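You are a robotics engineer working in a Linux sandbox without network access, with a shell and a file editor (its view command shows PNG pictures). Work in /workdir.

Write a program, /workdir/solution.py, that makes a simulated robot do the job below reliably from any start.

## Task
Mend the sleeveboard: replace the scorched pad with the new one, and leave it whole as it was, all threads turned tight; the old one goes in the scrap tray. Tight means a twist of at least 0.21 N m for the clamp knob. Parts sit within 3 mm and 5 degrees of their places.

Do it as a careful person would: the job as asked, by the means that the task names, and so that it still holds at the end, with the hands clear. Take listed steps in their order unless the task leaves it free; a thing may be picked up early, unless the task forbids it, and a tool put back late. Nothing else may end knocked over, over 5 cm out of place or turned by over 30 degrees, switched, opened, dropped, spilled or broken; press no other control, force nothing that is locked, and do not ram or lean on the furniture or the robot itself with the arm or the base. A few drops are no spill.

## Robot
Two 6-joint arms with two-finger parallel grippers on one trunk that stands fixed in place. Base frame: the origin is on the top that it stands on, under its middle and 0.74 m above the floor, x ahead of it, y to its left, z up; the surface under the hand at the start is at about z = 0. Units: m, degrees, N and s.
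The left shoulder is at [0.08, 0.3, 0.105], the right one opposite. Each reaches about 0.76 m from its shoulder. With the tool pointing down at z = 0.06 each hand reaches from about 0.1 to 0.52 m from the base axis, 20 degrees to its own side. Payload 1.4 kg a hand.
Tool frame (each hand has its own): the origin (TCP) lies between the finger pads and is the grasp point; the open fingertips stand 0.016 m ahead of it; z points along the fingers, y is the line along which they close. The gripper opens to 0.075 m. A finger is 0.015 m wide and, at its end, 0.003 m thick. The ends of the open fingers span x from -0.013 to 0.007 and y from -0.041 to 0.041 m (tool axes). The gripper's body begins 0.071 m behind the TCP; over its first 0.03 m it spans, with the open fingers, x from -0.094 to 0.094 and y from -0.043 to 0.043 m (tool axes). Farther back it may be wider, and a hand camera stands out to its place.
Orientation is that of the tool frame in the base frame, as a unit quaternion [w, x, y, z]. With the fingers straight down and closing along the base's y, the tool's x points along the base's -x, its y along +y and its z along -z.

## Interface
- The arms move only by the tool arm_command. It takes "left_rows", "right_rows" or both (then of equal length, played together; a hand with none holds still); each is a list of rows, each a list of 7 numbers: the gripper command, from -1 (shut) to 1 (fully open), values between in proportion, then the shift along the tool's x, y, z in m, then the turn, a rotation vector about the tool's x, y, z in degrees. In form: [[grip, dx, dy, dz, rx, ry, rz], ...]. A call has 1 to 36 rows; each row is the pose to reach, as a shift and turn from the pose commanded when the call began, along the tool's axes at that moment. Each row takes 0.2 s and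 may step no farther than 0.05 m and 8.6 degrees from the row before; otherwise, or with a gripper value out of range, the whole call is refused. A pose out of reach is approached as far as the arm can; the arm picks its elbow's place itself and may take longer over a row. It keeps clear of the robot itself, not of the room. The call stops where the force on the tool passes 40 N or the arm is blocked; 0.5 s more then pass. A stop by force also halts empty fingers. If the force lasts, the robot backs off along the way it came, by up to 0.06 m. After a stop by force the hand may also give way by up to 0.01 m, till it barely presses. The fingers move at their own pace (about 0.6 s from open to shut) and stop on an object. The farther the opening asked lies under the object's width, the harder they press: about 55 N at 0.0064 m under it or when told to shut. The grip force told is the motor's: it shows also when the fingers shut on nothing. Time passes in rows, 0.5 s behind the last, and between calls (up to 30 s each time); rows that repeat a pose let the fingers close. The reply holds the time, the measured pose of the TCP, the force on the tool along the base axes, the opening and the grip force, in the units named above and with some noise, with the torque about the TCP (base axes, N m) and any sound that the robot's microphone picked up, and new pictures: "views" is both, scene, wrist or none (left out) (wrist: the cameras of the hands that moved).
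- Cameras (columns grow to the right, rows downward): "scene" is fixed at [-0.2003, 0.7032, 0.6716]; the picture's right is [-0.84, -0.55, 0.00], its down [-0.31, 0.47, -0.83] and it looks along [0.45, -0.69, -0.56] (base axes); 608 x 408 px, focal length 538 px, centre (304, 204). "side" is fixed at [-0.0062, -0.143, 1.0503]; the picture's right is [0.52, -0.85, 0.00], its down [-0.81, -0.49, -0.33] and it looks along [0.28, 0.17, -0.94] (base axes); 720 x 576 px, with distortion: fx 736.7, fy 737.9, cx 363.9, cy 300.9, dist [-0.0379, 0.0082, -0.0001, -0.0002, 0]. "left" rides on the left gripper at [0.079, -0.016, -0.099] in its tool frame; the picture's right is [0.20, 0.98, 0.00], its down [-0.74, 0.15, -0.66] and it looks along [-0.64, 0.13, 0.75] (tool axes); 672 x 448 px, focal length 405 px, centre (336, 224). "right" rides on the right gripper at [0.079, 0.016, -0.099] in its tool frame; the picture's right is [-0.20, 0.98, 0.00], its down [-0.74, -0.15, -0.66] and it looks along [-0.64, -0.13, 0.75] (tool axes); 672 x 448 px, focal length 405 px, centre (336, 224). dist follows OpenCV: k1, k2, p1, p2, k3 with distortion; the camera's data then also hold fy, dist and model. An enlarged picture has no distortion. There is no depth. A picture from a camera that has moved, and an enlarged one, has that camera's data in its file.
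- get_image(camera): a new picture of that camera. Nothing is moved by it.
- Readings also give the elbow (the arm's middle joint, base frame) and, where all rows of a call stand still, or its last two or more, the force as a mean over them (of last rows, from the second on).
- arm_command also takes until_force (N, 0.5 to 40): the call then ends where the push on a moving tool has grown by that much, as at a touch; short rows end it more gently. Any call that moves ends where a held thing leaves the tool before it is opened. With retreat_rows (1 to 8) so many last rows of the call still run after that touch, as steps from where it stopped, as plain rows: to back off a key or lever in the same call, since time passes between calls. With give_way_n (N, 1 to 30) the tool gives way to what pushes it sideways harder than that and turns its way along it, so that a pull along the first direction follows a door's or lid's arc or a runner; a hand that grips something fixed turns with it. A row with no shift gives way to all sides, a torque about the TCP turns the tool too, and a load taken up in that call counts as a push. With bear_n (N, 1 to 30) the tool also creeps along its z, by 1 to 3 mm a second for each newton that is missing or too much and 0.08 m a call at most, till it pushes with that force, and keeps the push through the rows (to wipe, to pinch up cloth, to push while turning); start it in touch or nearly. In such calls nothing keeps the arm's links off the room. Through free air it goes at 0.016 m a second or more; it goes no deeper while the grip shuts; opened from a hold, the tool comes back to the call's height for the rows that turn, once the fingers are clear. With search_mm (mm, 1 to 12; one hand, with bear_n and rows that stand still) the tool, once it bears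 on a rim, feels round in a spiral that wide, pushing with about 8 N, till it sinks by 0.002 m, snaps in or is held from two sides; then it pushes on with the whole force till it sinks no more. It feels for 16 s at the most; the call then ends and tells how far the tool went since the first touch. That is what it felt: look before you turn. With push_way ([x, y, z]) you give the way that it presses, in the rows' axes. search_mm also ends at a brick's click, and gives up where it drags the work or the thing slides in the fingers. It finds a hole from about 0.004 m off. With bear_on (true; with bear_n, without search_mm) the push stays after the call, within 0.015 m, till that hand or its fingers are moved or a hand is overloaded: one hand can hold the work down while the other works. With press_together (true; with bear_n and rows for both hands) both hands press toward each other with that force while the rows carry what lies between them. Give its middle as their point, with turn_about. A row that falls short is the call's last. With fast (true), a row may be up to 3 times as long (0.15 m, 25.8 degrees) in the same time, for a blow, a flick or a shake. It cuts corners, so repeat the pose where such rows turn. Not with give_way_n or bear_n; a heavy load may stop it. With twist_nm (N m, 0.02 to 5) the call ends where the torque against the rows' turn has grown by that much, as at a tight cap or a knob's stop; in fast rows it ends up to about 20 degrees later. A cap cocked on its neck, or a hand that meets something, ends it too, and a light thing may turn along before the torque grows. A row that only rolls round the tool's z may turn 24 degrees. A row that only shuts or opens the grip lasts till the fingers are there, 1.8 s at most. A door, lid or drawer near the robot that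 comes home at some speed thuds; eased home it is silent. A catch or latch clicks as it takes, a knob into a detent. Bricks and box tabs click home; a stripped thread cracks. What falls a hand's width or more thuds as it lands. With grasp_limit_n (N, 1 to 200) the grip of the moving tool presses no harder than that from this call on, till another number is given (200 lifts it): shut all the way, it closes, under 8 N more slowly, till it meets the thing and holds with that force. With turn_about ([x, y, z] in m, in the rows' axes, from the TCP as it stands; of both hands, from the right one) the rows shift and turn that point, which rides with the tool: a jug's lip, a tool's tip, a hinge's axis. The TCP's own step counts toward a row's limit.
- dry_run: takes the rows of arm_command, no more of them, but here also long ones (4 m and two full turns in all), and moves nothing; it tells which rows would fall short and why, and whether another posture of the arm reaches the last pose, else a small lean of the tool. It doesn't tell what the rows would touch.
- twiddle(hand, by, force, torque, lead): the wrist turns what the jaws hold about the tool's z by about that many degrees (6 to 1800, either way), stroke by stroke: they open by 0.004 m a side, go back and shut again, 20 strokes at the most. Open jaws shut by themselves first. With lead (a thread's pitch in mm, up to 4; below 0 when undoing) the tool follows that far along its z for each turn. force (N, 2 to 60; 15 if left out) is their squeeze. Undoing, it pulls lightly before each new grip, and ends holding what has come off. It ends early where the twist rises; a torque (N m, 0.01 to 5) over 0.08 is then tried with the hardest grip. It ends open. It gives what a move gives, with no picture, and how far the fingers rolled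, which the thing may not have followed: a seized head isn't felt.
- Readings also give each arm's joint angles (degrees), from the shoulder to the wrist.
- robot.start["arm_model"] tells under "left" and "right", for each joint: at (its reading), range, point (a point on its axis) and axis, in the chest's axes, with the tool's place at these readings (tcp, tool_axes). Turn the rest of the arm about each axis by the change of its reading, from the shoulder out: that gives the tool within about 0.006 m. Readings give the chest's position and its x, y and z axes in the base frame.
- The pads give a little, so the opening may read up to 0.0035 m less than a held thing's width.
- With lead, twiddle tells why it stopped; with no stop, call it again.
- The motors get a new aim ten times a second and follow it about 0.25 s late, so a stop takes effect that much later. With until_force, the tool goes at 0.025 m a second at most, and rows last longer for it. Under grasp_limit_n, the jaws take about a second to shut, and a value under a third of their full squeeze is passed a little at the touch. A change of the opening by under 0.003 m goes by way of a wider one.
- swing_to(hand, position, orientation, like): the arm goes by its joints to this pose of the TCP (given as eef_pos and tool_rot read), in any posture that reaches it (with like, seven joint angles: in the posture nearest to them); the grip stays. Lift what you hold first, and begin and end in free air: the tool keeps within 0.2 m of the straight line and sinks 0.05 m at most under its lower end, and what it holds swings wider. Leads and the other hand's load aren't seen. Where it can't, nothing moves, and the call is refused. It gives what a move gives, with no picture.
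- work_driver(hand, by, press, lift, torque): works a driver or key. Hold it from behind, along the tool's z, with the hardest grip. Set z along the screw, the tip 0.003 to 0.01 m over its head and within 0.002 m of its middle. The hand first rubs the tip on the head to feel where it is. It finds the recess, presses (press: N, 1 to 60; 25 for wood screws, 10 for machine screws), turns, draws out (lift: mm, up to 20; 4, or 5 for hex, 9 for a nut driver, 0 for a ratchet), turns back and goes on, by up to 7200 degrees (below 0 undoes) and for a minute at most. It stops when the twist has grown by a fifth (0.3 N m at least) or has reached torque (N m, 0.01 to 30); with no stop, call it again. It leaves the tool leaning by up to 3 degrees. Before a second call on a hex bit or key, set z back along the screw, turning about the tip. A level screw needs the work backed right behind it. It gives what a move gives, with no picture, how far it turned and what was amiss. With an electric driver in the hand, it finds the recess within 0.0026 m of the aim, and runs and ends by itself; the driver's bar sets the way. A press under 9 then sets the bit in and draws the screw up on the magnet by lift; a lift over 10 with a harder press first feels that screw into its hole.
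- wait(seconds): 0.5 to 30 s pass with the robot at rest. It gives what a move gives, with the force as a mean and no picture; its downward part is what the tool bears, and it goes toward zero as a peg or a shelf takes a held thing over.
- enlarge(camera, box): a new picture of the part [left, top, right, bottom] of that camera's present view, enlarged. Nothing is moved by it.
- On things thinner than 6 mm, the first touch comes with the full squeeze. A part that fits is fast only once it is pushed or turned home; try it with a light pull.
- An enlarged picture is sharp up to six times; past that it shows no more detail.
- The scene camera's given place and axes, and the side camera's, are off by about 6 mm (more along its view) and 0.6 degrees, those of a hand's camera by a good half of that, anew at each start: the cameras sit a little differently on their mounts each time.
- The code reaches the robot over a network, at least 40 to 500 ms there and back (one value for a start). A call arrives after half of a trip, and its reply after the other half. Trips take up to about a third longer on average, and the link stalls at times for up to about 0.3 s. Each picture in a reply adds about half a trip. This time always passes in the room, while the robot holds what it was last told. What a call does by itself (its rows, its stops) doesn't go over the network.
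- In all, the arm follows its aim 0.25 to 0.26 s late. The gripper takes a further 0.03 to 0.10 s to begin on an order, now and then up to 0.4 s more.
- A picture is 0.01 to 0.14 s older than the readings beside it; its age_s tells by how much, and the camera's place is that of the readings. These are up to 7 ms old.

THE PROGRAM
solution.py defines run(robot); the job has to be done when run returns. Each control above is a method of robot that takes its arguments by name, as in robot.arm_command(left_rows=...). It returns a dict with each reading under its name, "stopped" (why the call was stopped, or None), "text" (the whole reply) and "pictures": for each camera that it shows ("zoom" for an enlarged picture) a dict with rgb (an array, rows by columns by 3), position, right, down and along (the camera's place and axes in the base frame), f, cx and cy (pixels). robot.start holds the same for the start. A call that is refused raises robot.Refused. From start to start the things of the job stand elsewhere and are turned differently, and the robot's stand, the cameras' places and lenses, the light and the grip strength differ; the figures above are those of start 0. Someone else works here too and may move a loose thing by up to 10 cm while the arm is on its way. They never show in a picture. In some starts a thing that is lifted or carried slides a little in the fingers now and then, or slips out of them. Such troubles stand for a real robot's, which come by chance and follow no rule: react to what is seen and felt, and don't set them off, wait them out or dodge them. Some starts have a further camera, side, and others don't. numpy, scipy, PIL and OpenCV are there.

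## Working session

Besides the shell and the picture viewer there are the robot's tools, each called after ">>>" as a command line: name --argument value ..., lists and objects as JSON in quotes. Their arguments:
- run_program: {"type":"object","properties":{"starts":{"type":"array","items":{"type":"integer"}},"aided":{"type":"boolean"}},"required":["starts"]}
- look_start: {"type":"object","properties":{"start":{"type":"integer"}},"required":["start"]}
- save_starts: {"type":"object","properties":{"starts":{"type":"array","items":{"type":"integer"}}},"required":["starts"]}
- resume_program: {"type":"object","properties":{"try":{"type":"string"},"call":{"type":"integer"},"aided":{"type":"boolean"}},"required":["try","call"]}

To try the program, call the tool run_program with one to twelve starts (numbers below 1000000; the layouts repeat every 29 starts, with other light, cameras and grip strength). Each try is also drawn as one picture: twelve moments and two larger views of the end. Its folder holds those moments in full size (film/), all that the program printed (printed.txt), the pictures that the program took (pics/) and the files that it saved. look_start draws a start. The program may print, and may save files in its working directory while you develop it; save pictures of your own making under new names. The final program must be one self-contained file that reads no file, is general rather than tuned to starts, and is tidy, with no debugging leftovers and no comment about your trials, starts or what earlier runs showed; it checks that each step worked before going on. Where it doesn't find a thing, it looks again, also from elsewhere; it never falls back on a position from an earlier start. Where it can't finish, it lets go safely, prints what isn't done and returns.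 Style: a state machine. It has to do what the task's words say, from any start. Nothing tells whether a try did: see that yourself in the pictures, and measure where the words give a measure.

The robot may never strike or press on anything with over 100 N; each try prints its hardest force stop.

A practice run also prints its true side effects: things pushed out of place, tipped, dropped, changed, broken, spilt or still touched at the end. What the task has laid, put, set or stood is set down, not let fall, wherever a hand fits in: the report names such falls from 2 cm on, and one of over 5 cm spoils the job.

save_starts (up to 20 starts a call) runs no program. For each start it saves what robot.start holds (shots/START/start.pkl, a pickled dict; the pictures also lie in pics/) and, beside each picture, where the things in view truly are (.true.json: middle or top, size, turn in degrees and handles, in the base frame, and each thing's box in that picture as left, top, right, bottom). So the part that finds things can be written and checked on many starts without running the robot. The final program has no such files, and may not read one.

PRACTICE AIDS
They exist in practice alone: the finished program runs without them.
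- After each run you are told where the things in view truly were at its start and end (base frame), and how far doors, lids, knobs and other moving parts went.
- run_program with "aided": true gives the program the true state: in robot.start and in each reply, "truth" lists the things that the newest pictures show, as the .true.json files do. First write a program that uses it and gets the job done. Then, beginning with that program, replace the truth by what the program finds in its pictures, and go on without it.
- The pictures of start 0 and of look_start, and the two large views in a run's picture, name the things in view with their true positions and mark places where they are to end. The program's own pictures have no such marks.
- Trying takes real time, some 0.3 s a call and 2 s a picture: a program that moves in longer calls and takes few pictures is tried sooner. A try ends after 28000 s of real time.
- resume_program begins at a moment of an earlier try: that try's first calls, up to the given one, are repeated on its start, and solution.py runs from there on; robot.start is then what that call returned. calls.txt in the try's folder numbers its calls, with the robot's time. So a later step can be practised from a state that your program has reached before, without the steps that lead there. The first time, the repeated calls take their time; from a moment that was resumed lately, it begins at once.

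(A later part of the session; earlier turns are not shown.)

```bash
cd /workdir; cat src/30_chain.py src/40_world.py src/50_arm.py
```

```text
# ---------------------------------------------------------------- kinematics

class Chain:
    """An arm's joints: one about the vertical, three about parallel level axes, and two that cross in the wrist.

    Places in the plane of the arm are complex numbers: outward + 1j * upward.
    """

    def __init__(self, model, chest):
        joints = [k for k, (low, high) in enumerate(model["range"]) if high > low]
        self.at, self.limits = np.array(model["at"])[joints] * DEG, np.array(model["range"])[joints].T * DEG
        points, axes = np.array(model["point"])[joints] + chest, unit(np.array(model["axis"])[joints])
        self.foot, self.level = points[0] * (1, 1, 0), unit(axes[1] * (1, 1, 0))
        self.out = np.cross(self.level, Z)
        self.signs = np.sign(np.r_[axes[0] @ Z, axes[1:4] @ self.level, 1, 1])
        self.nod = unit(axes[4] - self.level * (axes[4] @ self.level))
        self.roll = unit(axes[5] - self.nod * (axes[5] @ self.nod))
        wrist = points[5] + self.roll * ((points[4] - points[5]) @ self.roll)
        self.links = np.diff(np.r_[0, (np.vstack([points[1:4], wrist]) - self.foot) @ (self.out + 1j * Z)])
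        self.turn = Rotation.from_matrix(np.array(model["tool_axes"]).T).as_matrix()
        self.wrist = self.turn.T @ (wrist - model["tcp"] - chest)

    def bones(self, q):
        """The places of shoulder, elbow, forearm's end and wrist."""
        d = (q - self.at) * self.signs
        pitch = np.cumsum(d[..., :4], -1) - d[..., :1]
        places = np.cumsum(self.links * np.exp(-1j * pitch), -1)[..., None]
        return self.foot + places.real * (rot(d[..., :1] * Z) @ self.out)[..., None, :] + places.imag * Z

    def tool(self, q):
        d = (q - self.at) * self.signs
        turn = rot(d[..., :1] * Z) @ rot(d[..., 1:4].sum(-1, keepdims=True) * self.level)
        turn = turn @ rot(d[..., 4:5] * self.nod) @ rot(d[..., 5:] * self.roll) @ self.turn
        return pose(self.bones(q)[..., 3, :] - turn @ self.wrist, turn)

    def joints(self, T):
        """The joint angles for a tool pose; where it is too far, the elbow is straight and thus out of its range."""
        turn = T[..., :3, :3] @ self.turn.T
        wrist = T[..., :3, 3] + T[..., :3, :3] @ self.wrist - self.foot
        swing = np.angle(wrist @ (self.out + 1j * self.level))
        turn = rot(-swing[..., None] * Z) @ turn
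        plane, hand = self.out + 1j * Z, np.sign(self.nod @ np.cross(self.level, self.roll))
        pitch = -np.angle(hand * np.cross(self.level, turn @ self.roll) @ plane / (self.nod @ plane))
        base, upper, fore, last = self.links
        span = np.hypot(wrist[..., 0], wrist[..., 1]) + 1j * wrist[..., 2] - last * np.exp(-1j * pitch) - base
        bend = -np.arccos(np.clip((abs(span) ** 2 - abs(upper) ** 2 - abs(fore) ** 2) / (2 * abs(upper * fore)), -1, 1))
        shoulder = -np.angle(span / (abs(upper) + abs(fore) * np.exp(1j * bend)) / upper)
        elbow = np.angle(fore / upper) - bend
        turn = rot(-pitch[..., None] * self.level) @ turn
        nod = np.angle(turn @ self.roll @ (self.roll + 1j * np.cross(self.nod, self.roll)))
        roll = -np.angle(self.nod @ turn @ (self.nod + 1j * np.cross(self.roll, self.nod)))
        return self.at + self.signs * np.stack([swing, shoulder, elbow, pitch - shoulder - elbow, nod, roll], -1)

    def room(self, q):
        """How far the joint that is nearest to an end of its range stays from it."""
        return np.minimum(q - self.limits[0], self.limits[1] - q).min(-1)


# ---------------------------------------------------------------- what is known

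JOINT_OFFSET = np.diag((np.array([1.3, 1.3, 1.2, 1.6, 2.2, 4.0]) * DEG) ** 2)
JOINT_DRIFT = np.diag((np.array([0.12, 0.1, 0.1, 0.18, 0.2, 0.18]) * DEG) ** 2)
LOST = "lost"


class World:
    """A Kalman filter over the errors of the arms' feet and joints, and the poses of cameras and things.

    Each camera and thing has a parent that carries it: a hand, another thing, None for the table, or LOST.
    """

    def __init__(self):
        self.x, self.P = np.zeros(0), np.zeros((0, 0))
        self.slots, self.parents, self.bases, self.arms = {}, {}, {}, {}
        self.renew("trunk", spread(6, np.array([0.5, 1.2, 2])))

    def renew(self, key, cov):
        if key not in self.slots:
            self.slots[key] = slice(len(self.x), len(self.x) + 6)
            self.x, self.P = np.pad(self.x, (0, 6)), np.pad(self.P, (0, 6))
        slot = self.slots[key]
        self.x[slot] = self.P[slot] = self.P[:, slot] = 0
        self.P[slot, slot] = cov

    def add_arm(self, arm):
        self.arms[arm.side] = arm
        self.renew((arm.side, "foot"), spread(3, 0.35))
        self.renew((arm.side, "offset"), JOINT_OFFSET)
        self.renew((arm.side, "drift"), JOINT_DRIFT)

    def put(self, name, parent, T, cov):
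        self.parents[name], self.bases[name] = parent, T
        self.renew(name, cov)

    def forget(self, name):
        """The thing is no longer known to be anywhere; its place stays that where it was last."""
        self.put(name, LOST, self.place(name), spread(1, 1))

    def known(self, name):
        return name is None or name in self.arms or name in self.parents and self.known(self.parents[name])

    def things(self):
        return [name for name in SHAPES if self.known(name)]

    def children(self, parent):
        return [name for name in SHAPES if self.parents.get(name, LOST) == parent]

    def joint_error(self, side, x):
        return x[..., self.slots[side, "offset"]] + x[..., self.slots[side, "drift"]]

    def stand(self, side, x):
        """Takes poses from where an arm's model has its foot to where that truly stands."""
        foot = pose(self.arms[side].chain.foot)
        return twist(x[..., self.slots["trunk"]]) @ foot @ twist(x[..., self.slots[side, "foot"]]) @ inv(foot)

    def drift(self, side, travel):
        """The part of the joint errors that depends on the posture fades as the arm moves on."""
        slot, kept = self.slots[side, "drift"], np.exp(-travel / (20 * DEG))
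        self.x[slot] *= kept
        self.P[slot] *= kept
        self.P[:, slot] *= kept
        self.P[slot, slot] += (1 - kept ** 2) * JOINT_DRIFT

    def local(self, name, x=None):
        return self.bases[name] @ twist((self.x if x is None else x)[..., self.slots[name]])

    def place(self, name, x=None):
        x = self.x if x is None else x
        if name in (None, LOST):
            return np.eye(4)
        if name in self.arms:
            arm = self.arms[name]
            return self.stand(name, x) @ arm.chain.tool(arm.q + arm.slack + self.joint_error(name, x))
        return self.place(self.parents[name], x) @ self.local(name, x)

    def between(self, a, b):
        """The pose of b in the frame of a, and how it changes with the filter's state."""
        xs = self.x + 1e-5 * np.eye(len(self.x) + 1, len(self.x), -1)
        T = inv(self.place(a, xs)) @ self.place(b, xs)
        return T[0], untwist(inv(T[0]) @ T[1:]).T / 1e-5

    def doubt(self, name):
        """The standard deviations of a pose in its parent's frame."""
        return np.sqrt(np.diag(self.P)[self.slots[name]])

    def observe(self, a, b, T, information, pull=0.0, noise=0.0):
        """Takes in that b stands at T in the frame of a; pull is the slope that the evidence still has there."""
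        before = self.x
        for _ in range(3):
            guess, H = self.between(a, b)
            gain = self.P @ H.T @ np.linalg.inv(np.eye(6) + information @ (H @ self.P @ H.T + noise))
            self.x = before + gain @ (information @ (untwist(inv(guess) @ T) + H @ (self.x - before)) + pull)
        self.P = self.P - gain @ information @ H @ self.P
        self.P = (self.P + self.P.T) / 2

    def attach(self, name, parent):
        self.bases[name], H = self.between(parent, name)
        change = np.eye(len(self.x))
        change[self.slots[name]] = H
        self.P = change @ self.P @ change.T
        self.x[self.slots[name]], self.parents[name] = 0, parent

    def loosen(self, name, cov):
        self.P[self.slots[name], self.slots[name]] += cov


# ---------------------------------------------------------------- moving an arm

OPEN = 0.075
DOWN = pose(turn=np.diag([-1.0, 1.0, -1.0]))
BACKLASH = np.array([0.17, 0, 0, 0, 0, 0]) * DEG


class Trouble(Exception):
    """A step did not give what it should."""


class Arm:
    """Moves one arm through true joint angles, making up for the joints' offsets, friction and backlash."""

    def __init__(self, robot, world, side):
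        self.robot, self.world, self.side = robot, world, side
        self.outward = 1 if side == "left" else -1
        self.chain = Chain(robot.start["arm_model"][side], np.array(robot.start["chest position"]))
        self.q = self.aim = self.chain.joints(self.reading(robot.start))
        self.slack, self.lags = np.zeros(6), np.outer([-0.35, 0.35], np.ones(6)) * DEG
        self.grip = 1.0
        world.add_arm(self)
        self.note(robot.start)

    def reading(self, reply):
        turn = Rotation.from_quat(np.roll(reply[self.side + "_tool_rot"], -1))
        return pose(reply[self.side + "_eef_pos"], turn.as_matrix())

    def note(self, reply, passed=()):
        """Takes in a reply's readings; passed are the motor angles on the way there."""
        q = self.chain.joints(self.reading(reply))
        for step in np.diff([self.q, *passed, q], axis=0):
            self.slack = np.clip(self.slack - step, -BACKLASH, BACKLASH)
        self.world.drift(self.side, np.abs(q - self.q).max())
        self.q, self.opening = q, reply[self.side + "_opening"]
        self.force, self.torque = (np.array(reply[f"{self.side}_wrist_{key}"]) for key in ("force", "torque"))

    @property
    def error(self):
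        return self.world.joint_error(self.side, self.world.x)

    @property
    def angles(self):
        return self.q + self.slack + self.error

    @property
    def tool(self):
        return self.world.place(self.side)

    @property
    def held(self):
        return next(iter(self.world.children(self.side)), None)

    @property
    def stand(self):
        return self.world.stand(self.side, self.world.x)

    def joints(self, T):
        return self.chain.joints(inv(self.stand) @ T)

    def tool_at(self, angles):
        return self.stand @ self.chain.tool(angles)

    def bones(self, angles):
        return carry(self.stand, self.chain.bones(angles))

    def room(self, angles):
        return self.chain.room(angles - self.error)

    def play(self, path, free=True, **options):
        """Plays rows of true joint angles and tells whether they ran to their end.

        In free air the friction lags are learned anew. In touch they are kept, so that the push stays known.
        """
        for start in range(0, len(path), 36):
            part = path[start:start + 36]
            way, ways, last = np.zeros(6), [], self.angles
            for angles in part:
                moves = np.abs(angles - last) > 0.05 * DEG
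                way, last = np.where(moves, np.sign(angles - last), way), np.where(moves, angles, last)
                ways.append(way)
            ways = np.array(ways)
            motors = part - self.error + np.where(ways, ways * BACKLASH, -self.slack)
            idle = self.aim - self.q if free else np.clip(self.aim - self.q, *self.lags)
            aims = motors + np.where(ways, np.where(ways > 0, self.lags[1], self.lags[0]), idle)
            aims = np.clip(aims, self.chain.limits[0] + 0.3 * DEG, self.chain.limits[1] - 0.3 * DEG)
            if not self.send(aims, motors[:-1], **options):
                return False
            if free:
                lag = np.clip(self.aim - self.q, -1.2 * DEG, 1.2 * DEG)
                self.aim, self.lags = self.q + lag, np.where([way < 0, way > 0], lag, self.lags)
                self.lags.sort(axis=0)
        return True

    def send(self, aims, passed=(), **options):
        """Sends motor angles as rows, with more rows in between where a step would be too long."""
        longest = np.array([0.045, 8 * DEG]) * (3 if options.get("fast") else 1)
        ends = np.vstack([self.aim, aims])
        poses = self.chain.tool(ends)
        steps = np.linalg.norm(untwist(inv(poses[:-1]) @ poses[1:]).reshape(-1, 2, 3), axis=2)
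        counts = (steps / longest).max(1).astype(int) + 1
        aims = np.vstack([np.linspace(a, b, n + 1)[1:] for a, b, n in zip(ends, ends[1:], counts)])
        for start in range(0, len(aims), 36):
            part = aims[start:start + 36]
            rows = untwist(inv(self.chain.tool(self.aim)) @ self.chain.tool(part)) / [1, 1, 1, DEG, DEG, DEG]
            rows = np.c_[np.full(len(rows), self.grip), rows].round(6)
            reply = self.robot.arm_command(**{self.side + "_rows": rows.tolist()}, **options)
            self.stopped = reply["stopped"] or ("out of reach" in reply["text"] and "out of reach")
            self.note(reply, passed if not self.stopped and start + 36 >= len(aims) else ())
            self.aim = self.q if self.stopped else part[-1]
            if self.stopped:
                return False
        return True

    def pause(self):
        self.note(self.robot.wait(seconds=0.5))

    def ease(self):
        """Takes back the push with which the hand bears on something."""
        self.send((self.q + np.clip(self.aim - self.q, *self.lags) / 2)[None])

    def jaws(self, opening, limit=200):
        self.grip = float(np.clip(2 * opening / OPEN - 1, -1, 1))
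        self.send(self.aim[None], grasp_limit_n=limit)

    def off(self, T):
        """How far the hand is from a pose; a turn counts by its effect a hand's width away."""
        miss = untwist(inv(self.tool) @ T)
        return np.linalg.norm(miss * [1, 1, 1, 0.06, 0.06, 0.06])

    def straight(self, T, step=0.012, free=True, **options):
        start = self.tool
        turn = untwist(inv(start) @ T)[3:]
        n = int(max(np.linalg.norm(T[:3, 3] - start[:3, 3]) / step, np.linalg.norm(turn) / (6 * DEG))) + 1
        share = np.linspace(0, 1, n + 1)[1:, None]
        poses = pose(start[:3, 3] + share * (T[:3, 3] - start[:3, 3]), start[:3, :3] @ rot(share * turn))
        return self.play(self.joints(poses), free, **options)

    def reach(self, T, within=0.0015, step=0.012):
        """Goes straight to a pose in free air and corrects until it is there."""
        for attempt in range(6):
            if self.off(T) < within:
                return
            if attempt > 1 and self.off(T) > 0.008:
                break
            if not self.straight(T, step) and self.stopped != "out of reach":
                raise Trouble(f"the {self.side} arm was stopped: {self.stopped}")
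        if self.off(T) > within + 0.004:
            raise Trouble(f"the {self.side} hand does not get to its place")
```

```bash
cd /workdir; cat src/60_eyes.py
```

```text
# ---------------------------------------------------------------- looking

CELL = 0.005
GRID = np.stack(np.meshgrid(np.arange(-0.15, 0.75, CELL), np.arange(-0.8, 0.85, CELL)), -1)
BALL = unit(np.array([v for v in np.ndindex(3, 3, 3) if v != (1, 1, 1)]) - 1.0)[::2]
BALL = np.vstack([BALL, -BALL])
CAMERA_BOX = np.array([(x, y, z) for x in (0.02, 0.115) for y in (-0.04, 0.04) for z in (-0.135, -0.085)])
RESTING = spread(np.array([0, 0, 0.4]), np.array([0.1, 0.1, 0]))
PUSHED = spread(np.array([6, 6, 0]), np.array([0, 0, 3]))
SLID = spread(np.array([5, 0.5, 4]), np.array([0.5, 5, 0.5]))
PICTURE_NOISE = spread(0.15, 0.05)


def arm_shape(arm):
    """The whole arm, in the base frame."""
    tool, shape = arm.tool, Shape()
    bones = [arm.chain.foot, *arm.bones(arm.angles), carry(tool, (arm.chain.wrist[0], 0, -0.12))]
    for a, b in zip(bones, bones[1:]):
        shape.solid(np.vstack([a + 0.048 * BALL, b + 0.048 * BALL]), "metal")
    return shape.solid(carry(tool, CAMERA_BOX), "black").add(fingers_shape(arm.opening), tool)


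def in_hand(T, cov):
    """A covariance about the finger pads, as that of a thing at T in the tool frame."""
    A = adjoint(inv(T) @ flat(z=0.009))
    return A @ cov @ A.T


def cells(points):
    return ((points[..., :2] - GRID[0, 0]) / CELL).round().astype(int)


def grow(image, by):
    size = 2 * round(by) + 1
    return cv2.dilate(image, cv2.getStructuringElement(cv2.MORPH_ELLIPSE, (size, size)))


def paint_evidence(colour, paint):
    """From 0 to 1, how clearly colours that are compared with the table's show a paint."""
    if paint == "metal":
        steps = [cv2.Sobel(colour, -1, dx, 1 - dx, scale=0.25) * ANY_CONTRAST for dx in (1, 0)]
        return saturate(np.sqrt(sum(step ** 2 for step in steps).sum(2)), 0.35).astype(np.float32)
    way, seen = PAINTS[paint] / SCATTER, colour / SCATTER
    along = seen @ unit(way)
    alike = np.clip((along / (np.linalg.norm(seen, axis=2) + 1e-6) - 0.6) / 0.2, 0, 1)
    return (alike * np.clip((along / np.linalg.norm(way) - 0.3) / 0.3, 0, 1)).astype(np.float32)


def template(shape, cell):
    """A shape from above, as layers of height, paint, points and weights; a ring round each layer counts against it."""
    reach = np.abs(np.vstack(shape.corners)[:, :2]).max(0) + 0.03
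    points = np.stack(np.meshgrid(*(np.arange(-r, r, cell) for r in reach)), -1)
    layers, covered = {}, False
    for k in np.argsort([-corners[:, 2].max() for corners in shape.corners]):
        top, planes = shape.corners[k][:, 2].max(), shape.planes[k]
        inside = (points @ planes[:, :2].T + (top - 0.0005) * planes[:, 2] + planes[:, 3]).max(2) < 0
        layer = layers.setdefault(PAINT_NAMES[shape.paints[k]], [top, False, False])
        layer[1:] = layer[1] | inside & ~np.array(covered), layer[2] | inside
        covered = covered | inside
    if len(layers) > 1:
        layers.pop("metal", None)
    for paint, (top, shown, inside) in layers.items():
        near, far = (grow(inside.astype(np.uint8), by / cell) > 0 for by in (0.010, 0.024))
        pro = shape.edges[shape.edges[:, 2] > top - 0.001, :2] if paint == "metal" else points[shown]
        contra = points[far & ~near]
        if len(pro) > 30:
            weights = np.r_[np.full(len(pro), 1 / len(pro)), np.full(len(contra), -0.6 / len(contra))]
            yield top, paint, np.vstack([pro, contra]), weights * (2 if top > 0.05 and paint != "black" else 1)


class View:
    """A picture that has just been taken."""

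    def __init__(self, world, camera, data):
        self.world, self.camera, self.picture = world, camera + " camera", Picture(data)
        if self.camera not in world.parents:
            parent = camera if camera in world.arms else None
            mount = inv(world.place(parent)) @ self.picture.told
            world.put(self.camera, parent, mount, spread(np.array([2.2, 2.2, 5]), 0.3) * (1 if parent else 6))
        self.robot = [(arm_shape(arm), arm.tool, arm.side) for arm in world.arms.values()]

    def scene(self, without=()):
        """The robot and the known things, as shapes with their poses in the camera's frame."""
        world, back = self.world, inv(self.world.place(self.camera))
        robot = [(shape, back @ world.place(side) @ inv(tool)) for shape, tool, side in self.robot]
        return robot + [(BODIES[name], back @ world.place(name)) for name in world.things() if name not in without]

    def uncovered(self, without=()):
        """The pixels that neither the robot nor a known thing covers."""
        mask = np.zeros(self.picture.size[::-1], np.uint8)
        for shape, T in self.scene(without):
            for corners in shape.corners:
                points = carry(T, corners)
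                if points[:, 2].min() > 0.002:
                    pixels = np.clip(self.picture.pixels(points), -5000, 5000).astype(np.int32)
                    cv2.fillConvexPoly(mask, cv2.convexHull(pixels), 1)
        if self.world.parents[self.camera]:
            mask[-len(mask) // 7:] = 1
        return 1 - grow(mask, 5).astype(np.float32)

    def from_above(self, image, grid, z):
        """An image of the picture's size laid onto a level grid; 0 where the picture does not reach."""
        points = carry(inv(self.world.place(self.camera)), np.dstack([grid, np.full(grid.shape[:2], z)]))
        pixels = self.picture.pixels(points)
        return (sample(image, pixels).T * (self.picture.shows(pixels) & (points[..., 2] > 0.03)).T).T

    def tinted(self, uncovered):
        """The picture's colours compared with the table's; None if too little of the table shows."""
        colour = cv2.GaussianBlur(self.picture.colour, (0, 0), 1.0)
        near = GRID[(np.abs(GRID[:, 0, 1]) < 0.6)][:, np.abs(GRID[0, :, 0] - 0.24) < 0.22]
        seen = self.from_above(colour, near, 0)[self.from_above(uncovered, near, 0) > 0.99]
        if len(seen) < 200:
            return None
        table = np.median(seen, 0)
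        for _ in range(3):
            table = np.average(seen, 0, np.exp(-np.sum(((seen - table) / SCATTER) ** 2, 1)) + 1e-9)
        return (colour - table).astype(np.float32)


class Eyes:
    """Takes pictures, finds and follows the things in them, and notes where the table is bare."""

    def __init__(self, robot, world):
        self.robot, self.world = robot, world
        self.fixed = [camera for camera in robot.start["pictures"] if camera not in world.arms]
        self.bare, self.seen = np.zeros((2, *GRID.shape[:2]), np.float32)
        self.finger_fits = dict.fromkeys(world.arms, 0)
        views = {camera: View(world, camera, data) for camera, data in robot.start["pictures"].items()}
        self.lenses = {camera: view.picture for camera, view in views.items()}
        for view in views.values():
            self.note_fingers(view)

    def view(self, camera):
        if camera in self.world.arms:
            self.world.arms[camera].pause()
        view = View(self.world, camera, self.robot.get_image(camera=camera)["pictures"][camera])
        self.note_fingers(view)
        return view

    def overviews(self):
        return [self.view(camera) for camera in self.fixed]

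    def note_fingers(self, view):
        """The open fingers in a hand's picture tell how its camera sits."""
        side = self.world.parents[view.camera]
        if side and self.finger_fits[side] < 4 and self.world.arms[side].opening > OPEN - 0.001:
            guess, H = self.world.between(view.camera, side)
            noise = spread(0.3, 0.15)
            fit = fit_shape(view.picture, fingers_shape(OPEN), guess, H @ self.world.P @ H.T + noise)
            if fit.share > 0.7:
                self.world.observe(view.camera, side, fit.T, fit.information, fit.pull, noise)
                self.finger_fits[side] += 1

    def note_table(self, view):
        uncovered = view.uncovered()
        colour = view.tinted(uncovered)
        if colour is not None:
            plain = (np.abs(colour - (-0.2, 0, 0)) < (0.6, 0.085, 0.095)).all(2) & (paint_evidence(colour, "metal") < 0.3)
            plain = 1 - grow((~plain & (uncovered > 0)).astype(np.uint8), 3).astype(np.float32)
            distance = np.linalg.norm(GRID - self.world.place(view.camera)[:2, 3], axis=2)
            weight = (view.from_above(uncovered, GRID, 0) > 0.99) * np.clip((0.55 - distance) / 0.3, 0, 1)
            self.bare += 0.4 * weight * (view.from_above(plain, GRID, 0) - self.bare)
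            self.seen += 0.4 * weight * (1 - self.seen)

    def group(self, name):
        """A thing and the parts whose places on it are well known: their names and their joint shape."""
        names, shape = [name], Shape().add(SHAPES[name], np.eye(4))
        for child in self.world.children(name):
            if self.world.doubt(child)[:3].max() < 0.3 * MM and (child in KNOBS or self.world.doubt(child)[5] < 0.2 * DEG):
                names.append(child)
                shape.add(SHAPES[child], self.world.local(child))
        return names, shape

    def track(self, view, name):
        """Follows a thing in a view: True if it is there, False if it is missing, None if the view can't tell."""
        world = self.world
        names, shape = self.group(name)
        others, parent = view.scene(names), world.parents[name]
        guess, H = world.between(view.camera, name)
        cov = H @ world.P @ H.T + PICTURE_NOISE
        if Edges(view.picture, shape, guess, others).n < 20:
            return None
        fit = fit_shape(view.picture, shape, guess, cov, others)
        loose = in_hand(world.local(name), SLID) if parent in world.arms else PUSHED
        moved = fit_shape(view.picture, shape, guess, cov + loose, others) if parent != "frame" else fit
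        if moved.share > max(0.6, fit.share + max(0.04, 5 / (moved.n + 1))) and moved.n > 0.7 * fit.n:
            world.loosen(name, loose)
            fit = moved
        if fit.share < 0.55:
            return False
        world.observe(view.camera, name, fit.T, fit.information, fit.pull, PICTURE_NOISE)
        return True

    def candidates(self, views, name, z, around):
        """The places at height z where the colours in the views match a thing best."""
        names, shape = self.group(name)
        small = name == "plate" or name in KNOBS
        cell, grid = CELL, GRID
        if small:
            cell, steps = 0.0025, np.arange(-0.3, 0.3, 0.0025)
            grid = np.stack(np.meshgrid(steps, steps), -1) + around[:2]
        layers = list(template(shape, cell))
        maps = np.zeros((len(layers), *grid.shape[:2]), np.float32)
        for view in views:
            uncovered = view.uncovered([other for other in self.world.things() if other in names or z > 0 or not small])
            colour = view.tinted(view.uncovered(names))
            for k, (top, paint, _, _) in enumerate(layers if colour is not None else ()):
                evidence = cv2.GaussianBlur(paint_evidence(colour, paint), (0, 0), 1.0)
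                evidence = grow(evidence, 4) if paint == "blue" else evidence
                maps[k] += view.from_above(evidence * uncovered, grid, z + top)
        yaws = np.arange(0, 1 if name in KNOBS else 180 if name in ("plate", "tray") else 360, 5) * DEG
        scores = np.zeros((len(yaws), *grid.shape[:2]), np.float32)
        for score, yaw in zip(scores, yaws):
            for image, (_, _, points, weights) in zip(maps, layers):
                at = (points @ rot(Z * yaw)[:2, :2].T / cell).round().astype(int)
                half = np.abs(at).max(0)
                kernel = np.zeros(2 * half[::-1] + 1, np.float32)
                np.add.at(kernel, tuple((at + half).T[::-1]), weights)
                score += cv2.filter2D(image, -1, kernel, borderType=cv2.BORDER_CONSTANT)
        scores *= (grid[..., 0] > 0.02) & (grid[..., 0] < 0.58) & (np.abs(grid[..., 1]) < 0.68)
        for _ in range(4):
            k, row, column = np.unravel_index(scores.argmax(), scores.shape)
            if scores.max() > 0.15:
                yield flat(*grid[row, column], z, yaws[k])
            near = np.linalg.norm(grid - grid[row, column], axis=2) < (0.015 if small else 0.16)
            scores[np.abs(wrap(yaws - yaws[k])) < 40 * DEG] *= ~near

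    def find(self, views, name, heights=(0.0,)):
        """Searches the views for a thing that lies level at one of these heights; tells whether it was found."""
        world, (names, shape), best = self.world, self.group(name), (0, None)
        rough = spread(np.array([7, 7, 0.4]), np.array([0.1, 0.1, 4]))
        world.forget(name)
        last = world.place(name)
        for T in [T for z in heights for T in self.candidates(views, name, z, last[:3, 3])]:
            world.put(name, None, T, rough)
            proof = 0
            for view in views:
                guess, H = world.between(view.camera, name)
                fit = fit_shape(view.picture, shape, guess, H @ world.P @ H.T + PICTURE_NOISE, view.scene(names))
                proof += max(0, fit.share - 0.55) * fit.n / len(SHAPES[name].edges)
            best = max(best, (proof, T), key=lambda pair: pair[0])
        if best[0] > 0.04:
            world.put(name, None, best[1], rough)
            if any([self.track(view, name) for view in views]):
                return True
        world.put(name, LOST, last, rough)
        return False
```

```bash
cd /workdir; cat src/70_plan.py
```

```text
# ---------------------------------------------------------------- planning

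HAND = np.array([(x, y, -0.071) for x in np.linspace(-0.094, 0.094, 7) for y in (-0.043, 0, 0.043)]
                + [(x, y, -0.04) for x in (-0.055, -0.025, 0.005) for y in (-0.05, 0.05)]
                + [(0.115, -0.04, -0.085), (0.115, 0, -0.085), (0.115, 0.04, -0.085), (0.115, 0, -0.135)]
                + [(x, y, -0.2) for x, y in disc(-0.044, 0.075, 6)])
TIPS = np.array([(-0.009, 0, 0.016), (0.007, 0, 0.016), (-0.034, 0.003, -0.016), (0.006, 0.006, -0.016)])
PADS = ("old pad", "new pad")
WIDTH = {"plate": 0.044, **dict.fromkeys(PADS, 0.056), **dict.fromkeys(KNOBS, 0.031)}
LIFT = {"plate": 0.034, **dict.fromkeys(PADS, 0.049), **dict.fromkeys(KNOBS, 0.027)}
STRAIGHT_LIFT = {**LIFT, **dict.fromkeys(KNOBS, 0.010)}
FOCUS = {"frame": (0.08, 0, 0.08), **dict.fromkeys(PADS, (-0.03, 0, 0.016))}
MAST = np.maximum(0.11 * (np.linalg.norm(GRID, axis=2) < 0.055), (np.abs(GRID[..., 1]) < 0.035) * (0.16 - 2 * GRID[..., 0]) * (GRID[..., 0] < 0.03))
KNOB_YAWS = np.arange(0, 360, 5) * DEG


def tips(opening):
    return np.vstack([(TIPS + Y * opening / 2) * (1, side, 1) for side in (-1, 1)])


def leaning(x, y, z, heading, lean, roll=0.0):
    """The tool pointing down, leaned towards a heading and rolled about itself."""
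    return flat(x, y, z, heading) @ pose(turn=rot(np.multiply.outer(-lean, Y))) @ flat(yaw=roll) @ DOWN


def grasps_of(name):
    """The ways to hold a thing across its width, as tool poses in its frame, and what speaks against each."""
    spots = np.arange(-0.09, 0.02, 0.015) if name in PADS else [0.0]
    headings, leans = ([0], np.arange(0, 21, 4)) if name in KNOBS else ([0, 180], np.arange(-24, 25, 4))
    x, heading, lean = (a.ravel() for a in np.meshgrid(spots, np.array(headings) * DEG, leans * DEG))
    grasps = leaning(x, 0, 0, heading, lean) @ flat(z=-0.009)
    grasps[:, 2, 3] += 0.0025 - carry(grasps, TIPS)[..., 2].min(1)
    return grasps, (lean / (20 * DEG)) ** 2 + ((x + 0.015) / 0.06) ** 2


def squared(name, grasp):
    """A grasp as the shut fingers leave it: centred on the thing and square to its sides."""
    if name in KNOBS:
        grasp = flat(yaw=-yaw_of(grasp @ DOWN)) @ grasp
    way = np.sign(grasp[1, 1])
    return leaning(grasp[0, 3], 0, grasp[2, 3], np.arccos(way), np.arctan2(grasp[0, 2] * way, -grasp[2, 2]))


def above(arm, tool, lift):
    """A tool pose lifted straight up; where the wrist can't bend that far, it leans outward as little as it must."""
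    axis = unit(np.cross(tool[:3, 3] - arm.chain.foot, Z))
    tools = pose(tool[:3, 3] + lift * Z, rot(np.outer(np.arange(0, 30), axis) * DEG) @ tool[:3, :3])
    return tools[np.argmax(arm.room(arm.joints(tools)) > 1.5 * DEG)]


def lookout(arm, outward, roll=0.0):
    """A pose high over the table, at an angle round the arm's foot."""
    heading = arm.outward * outward * DEG
    x, y, _ = arm.chain.foot + rot(Z * heading) @ X * 0.22
    return above(arm, leaning(x, y, 0, heading, 6 * DEG, roll * DEG), 0.187)


def alike(name, T):
    """All poses in which a thing looks the same as in this one."""
    return T @ flat(yaw=KNOB_YAWS if name in KNOBS else np.array([0, np.pi]) if name == "plate" else np.zeros(1))


def outline_of(name):
    edges = SHAPES[name].edges
    foot = edges[edges[:, 2] == 0, :3]
    return foot[::max(1, len(foot) // (8 if name in KNOBS else 12 if name == "plate" else 28))]


class Planner:
    """Chooses grasps, places, viewpoints and paths on a map of the heights of all that stands on the table."""

    def __init__(self, world, eyes):
        self.world, self.eyes, self.random = world, eyes, np.random.default_rng(0)

    def drawn(self, shapes):
        heights = np.zeros(GRID.shape[:2], np.float32)
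        for corners in sorted((carry(T, c) for shape, T in shapes for c in shape.corners), key=lambda c: c[:, 2].max()):
            cv2.fillConvexPoly(heights, cv2.convexHull(cells(corners).astype(np.int32)), float(corners[:, 2].max()))
        return heights

    def heights(self, arm=None, without=(), margin=0.010):
        """Known things stand at their heights. What was not seen bare is taken to be cluttered, and higher at the back."""
        world, eyes, x = self.world, self.eyes, GRID[..., 0]
        things = {name: (SHAPES[name], world.place(name)) for name in world.things() if world.parents[name] not in world.arms}
        bare = ((eyes.seen > 0.08) & (eyes.bare > 0.55 * eyes.seen)).astype(np.uint8)
        bare |= grow((self.drawn(things.values()) > 0).astype(np.uint8), 0.025 / CELL)
        cluttered = 1 - grow(1 - grow(1 - grow(bare, 1), 4), 3)
        clutter = np.clip(0.06 + 1.8 * (x - 0.47), 0.06 if "frame" in things else 0.135, 0.3)
        shapes = [thing for name, thing in things.items() if name not in without]
        for other in world.arms.values() if arm else ():
            if other is not arm:
                shapes += [(arm_shape(other), np.eye(4))] + [(SHAPES[n], world.place(n)) for n in world.children(other.side)]
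        heights = np.maximum(self.drawn(shapes), cluttered * clutter)
        return grow(np.maximum(heights, MAST).astype(np.float32), margin / CELL)

    @staticmethod
    def on_map(image, points):
        at = np.clip(cells(points), 0, np.array(image.shape[::-1]) - 1)
        return image[at[..., 1], at[..., 0]]

    def clearance(self, arm, angles, heights, points):
        """How far the arm, with these points of the tool frame, stays above the map and away from itself."""
        bones, points = arm.bones(angles), carry(arm.tool_at(angles), points)
        shoulder, upper = bones[..., :1, :], bones[..., 1:2, :] - bones[..., :1, :]
        along = np.clip(np.sum((points - shoulder) * upper, -1) / np.sum(upper ** 2, -1), -0.3, 1)
        own = np.linalg.norm(points - shoulder - along[..., None] * upper, axis=-1) - 0.045
        points = np.concatenate([points, shoulder + upper * np.linspace(0.3, 1, 4)[:, None] - 0.045 * Z], -2)
        return np.minimum((points[..., 2] - self.on_map(heights, points)).min(-1), own.min(-1))

    def carried(self, arm):
        """Points on the hand and on what it holds."""
        points = [HAND, tips(arm.opening)]
        return np.vstack(points + [carry(self.world.local(name), outline_of(name)) for name in self.world.children(arm.side)])

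    def postures(self, arm, n, around, scatter):
        """Random joint angles within reach that put the hand above the things, round about a place."""
        uniform = lambda low, high: self.random.uniform(low, high, n)
        out = around[..., :2] + self.random.normal(size=(n, 2)) * scatter - arm.chain.foot[:2]
        x, y = (arm.chain.foot[:2] + unit(out) * np.clip(np.linalg.norm(out, axis=1), 0.17, uniform(0.3, 0.44))[:, None]).T
        heading, lean, roll = np.arctan2(out[:, 1], out[:, 0]), uniform(0, 32) * DEG, uniform(-112, 112) * DEG
        angles = arm.joints(leaning(x, y, uniform(0.09, 0.25), heading, lean, roll))
        return angles[arm.room(angles) > 4 * DEG]

    def route(self, arm, goal):
        """Joint angles from here to the goal, by way of two postures that keep the hand and its load clear."""
        start, heights, points = arm.angles, self.heights(arm), self.carried(arm)
        clear = lambda angles: self.clearance(arm, angles, heights, points)
        weights = np.array([1, 1, 1, 0.6, 0.6, 0.7 if arm.held in PADS else 0.25])
        share = np.linspace(0, 1, int(np.clip(np.abs((goal - start) * weights).max() / (5 * DEG), 8, 24)))[1:, None]

        def rate(vias):
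            ends = np.stack(np.broadcast_arrays(start, vias[:, 0], vias[:, 1], goal), 1)
            legs = np.diff(ends, axis=1)
            gaps = clear(ends[:, :3, None] + legs[:, :, None] * share)
            lengths = np.linalg.norm(legs * weights, axis=2)
            near = (np.maximum(0, 0.03 - gaps) / 0.01) ** 3
            return lengths.sum(1) + (near.mean(2) * (lengths + 0.05)).sum(1) + 0.1 * near.max((1, 2)), gaps.min((1, 2))

        best = np.linspace(start, goal, 4)[None, 1:3]
        enough = min(0.022, clear(start) - 0.001, clear(goal) - 0.001)
        if rate(best)[1][0] < enough or min(clear(start), clear(goal)) < 0.022 and arm.off(arm.tool_at(goal)) > 0.07:
            places = arm.tool_at(np.linspace(start, goal, 600))[:, :3, 3]
            pool = self.postures(arm, 600, places, 0.06)
            pairs = self.random.integers(len(pool), size=(150, 2))
            vias = np.concatenate([best, pool[np.sort(pairs, axis=1)]])
            vias[1:, :, 5] = start[5] + (goal[5] - start[5]) * np.sort(self.random.uniform(size=(150, 2)), axis=1)
            for scatter in np.array([12, 8, 5, 3, 0]) * DEG:
                vias = vias[arm.room(vias).min(1) > min(3 * DEG, arm.room(best).min()) - 1e-9]
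                top = vias[np.argsort(rate(vias)[0])[:6]]
                vias = np.concatenate([top, np.repeat(top, 16, 0) + self.random.normal(size=(16 * len(top), 2, 6)) * scatter])
            best = top[:1]
            if rate(best)[1][0] < min(0.004, enough - 0.004):
                raise Trouble(f"the {arm.side} hand has no clear way")
        ends = [start, *best[0], goal]
        path = []
        for a, b in zip(ends, ends[1:]):
            tools = arm.tool_at(np.linspace(a, b, 9))
            sweep = np.linalg.norm(np.diff(carry(tools, points), axis=0), axis=2).sum(0).max()
            path.append(np.linspace(a, b, int(sweep / (0.025 if arm.held else 0.04)) + 2)[1:])
        return np.vstack(path)

    def vantage(self, arm, name, roll=None, tools=None):
        """The tool pose, of these or of any, from which the hand's camera learns most about a thing; or None."""
        world, camera, picture = self.world, arm.side + " camera", self.eyes.lenses[arm.side]
        focus = carry(world.place(name), FOCUS.get(name, (0, 0, 0.01)))
        angles = self.postures(arm, 4000, focus, 0.08) if tools is None else arm.joints(tools)
        seen = carry(inv(arm.tool_at(angles) @ world.local(camera)), focus[None])[:, 0]
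        keep = (seen[:, 2] > 0.12) & (np.abs(seen[:, :2] / seen[:, 2:] + (0, 0.12)) < (0.55, 0.33)).all(1)
        keep &= (arm.room(angles) > 3 * DEG) & (self.clearance(arm, angles, self.heights(arm), self.carried(arm)) > 0.012)
        angles, seen = angles[keep], seen[keep]
        effort = np.linalg.norm(angles - arm.angles, axis=1) * 0.3 if roll is None else np.abs(angles[:, 5] - roll) * 3
        names, shape = self.eyes.group(name)
        riding = [(fingers_shape(arm.opening), inv(world.local(camera)))]
        riding += [(SHAPES[held], riding[0][1] @ world.local(held)) for held in world.children(arm.side)]
        standing = [other for other in world.things() if other not in names and world.parents[other] != arm.side]
        best = (-np.inf, None)
        for k in np.argsort(effort + 5 * seen[:, 2] + self.random.uniform(size=len(seen)))[:20]:
            tool = arm.tool_at(angles[k])
            back = inv(tool @ world.local(camera))
            others = riding + [(SHAPES[other], back @ world.place(other)) for other in standing]
            edges = Edges(picture, shape, back @ world.place(name), others)
            if edges.n >= 25:
                information = edges.rate.T @ edges.rate * min(1, 60 / edges.n)
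                gain = np.linalg.slogdet(np.eye(6) + information @ spread(2, 1))[1] / 2 + np.log(edges.n)
                best = max(best, (gain - effort[k], tool), key=lambda pair: pair[0])
        return best[1]

    def handling(self, arm, name, poses, grasps):
        """What speaks against taking a thing from each pose, or bringing it there, with each grasp; inf rules it out."""
        tools = poses[:, None] @ grasps
        low, high = (arm.joints(shifted(tools, Z * z)) for z in (0, STRAIGHT_LIFT[name]))
        room = np.minimum(arm.room(low), arm.room(high))
        reach = np.linalg.norm((tools[..., :3, 3] - arm.chain.foot)[..., :2], axis=-1)
        ok = (room > 2 * DEG) & (reach > 0.11)
        cost = np.maximum(0, 1.5 - room / (4 * DEG)) ** 2 + (np.maximum(0, reach - 0.33) / 0.14) ** 2
        beneath = [name, "tray"] + (["frame", *self.world.children("frame")] if poses[0, 2, 3] > 0.05 else [])
        body = self.clearance(arm, low[ok], self.heights(None, [name]), HAND)
        ends = carry(tools[ok], tips(WIDTH[name] + 0.016))
        blocked = (ends[..., 2] < self.on_map(self.heights(None, beneath, 0.005), ends)).mean(-1)
        cost[ok] += np.where(body > -0.005, (np.maximum(0, 0.02 - body) / 0.012) ** 2, np.inf) + 8 * blocked
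        return np.where(ok, cost, np.inf)

    def onto(self, name, poses, costs=0.0):
        """A goal: it gives, for an arm and its grasps, the cost of each and the pose that the thing is to get."""
        def goal(arm, grasps):
            if not len(poses):
                return np.full(len(grasps), np.inf), grasps
            cost = self.handling(arm, name, poses, grasps) + np.reshape(costs, (-1, 1))
            return cost.min(0), poses[cost.argmin(0)]
        return goal

    def strokes(self, arm, name, seat, grasps):
        """For each grasp of a knob on its seat: a cost, and the lowest and highest yaw of the longest stroke."""
        plans = []
        for costs in self.handling(arm, name, alike(name, seat), grasps).T:
            ok, run, best = np.tile(costs < 6, 2), 0, (0, 0)
            for k, good in enumerate(ok):
                run = (run + 1) * good
                best = max(best, (run - 1, k))
            sweep, high = np.array(best) * 5 * DEG
            plans.append((np.median(costs[ok[:len(costs)]]) + 12 / sweep if sweep > 40 * DEG else np.inf, high - sweep, high))
        return np.array(plans).T

    def onto_stud(self, name, seat):
        def goal(arm, grasps):
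            cost, _, high = self.strokes(arm, name, seat, grasps)
            return cost, seat @ flat(yaw=high)
        return goal

    def spots(self, name):
        """Poses in which a thing lies free on the bare table, and what speaks against each."""
        taken = self.heights(None, [name], 0) > 0
        taken |= self.eyes.seen < 0.08
        for arm in self.world.arms.values():
            taken |= np.linalg.norm(GRID - arm.chain.foot[:2], axis=2) < 0.09
        gaps = cv2.distanceTransform((~taken).astype(np.uint8), cv2.DIST_L2, 5) * CELL
        x, y, yaw = self.random.uniform((0.06, -0.55, -np.pi), (0.48, 0.55, np.pi), (12000, 3)).T
        poses = flat(x, y, 0, yaw)
        gap = self.on_map(gaps, carry(poses, outline_of(name))).min(1)
        keep = np.flatnonzero(gap > 0.015)[:900]
        return poses[keep], (np.maximum(0, 0.06 - gap[keep]) / 0.025) ** 2

    def onto_table(self, name):
        poses, costs = self.spots(name)
        return self.onto(name, poses, costs + 4 * np.linalg.norm(poses[:, :2, 3] - self.world.place(name)[:2, 3], axis=1))

    def transfer(self, name, goal):
        """The arm and grasp that bring a thing to its goal; and, where one can't, a place to put it down between."""
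        grasps, against = grasps_of(name)
        here, arms = alike(name, self.world.place(name)), list(self.world.arms.values())
        taking = np.array([self.handling(arm, name, here, grasps) + against for arm in arms])
        ending = np.array([goal(arm, grasps)[0] for arm in arms])
        total, spot = taking.min(1) + ending, None
        least = (taking.min() + (ending + against).min()) + 2.5
        if total.min() > least:
            poses, costs = self.spots(name)
            if len(poses):
                between = np.array([self.handling(arm, name, poses, grasps) for arm in arms])
                onward = (between + (ending + against)[:, None]).min((0, 2)) + 0.3 * costs
                relay = taking.min(1)[:, None] + between + onward[:, None] + 2.5
                if relay.min() < total.min():
                    best = np.unravel_index(relay.argmin(), relay.shape)[1]
                    total, spot = relay[:, best], poses[best]
        if not np.isfinite(total.min()):
            raise Trouble(f"no hand can bring the {name} to its place")
        a, k = np.unravel_index(total.argmin(), total.shape)
        return arms[a], inv(here[0]) @ here[taking[a, :, k].argmin()] @ grasps[k], spot
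```

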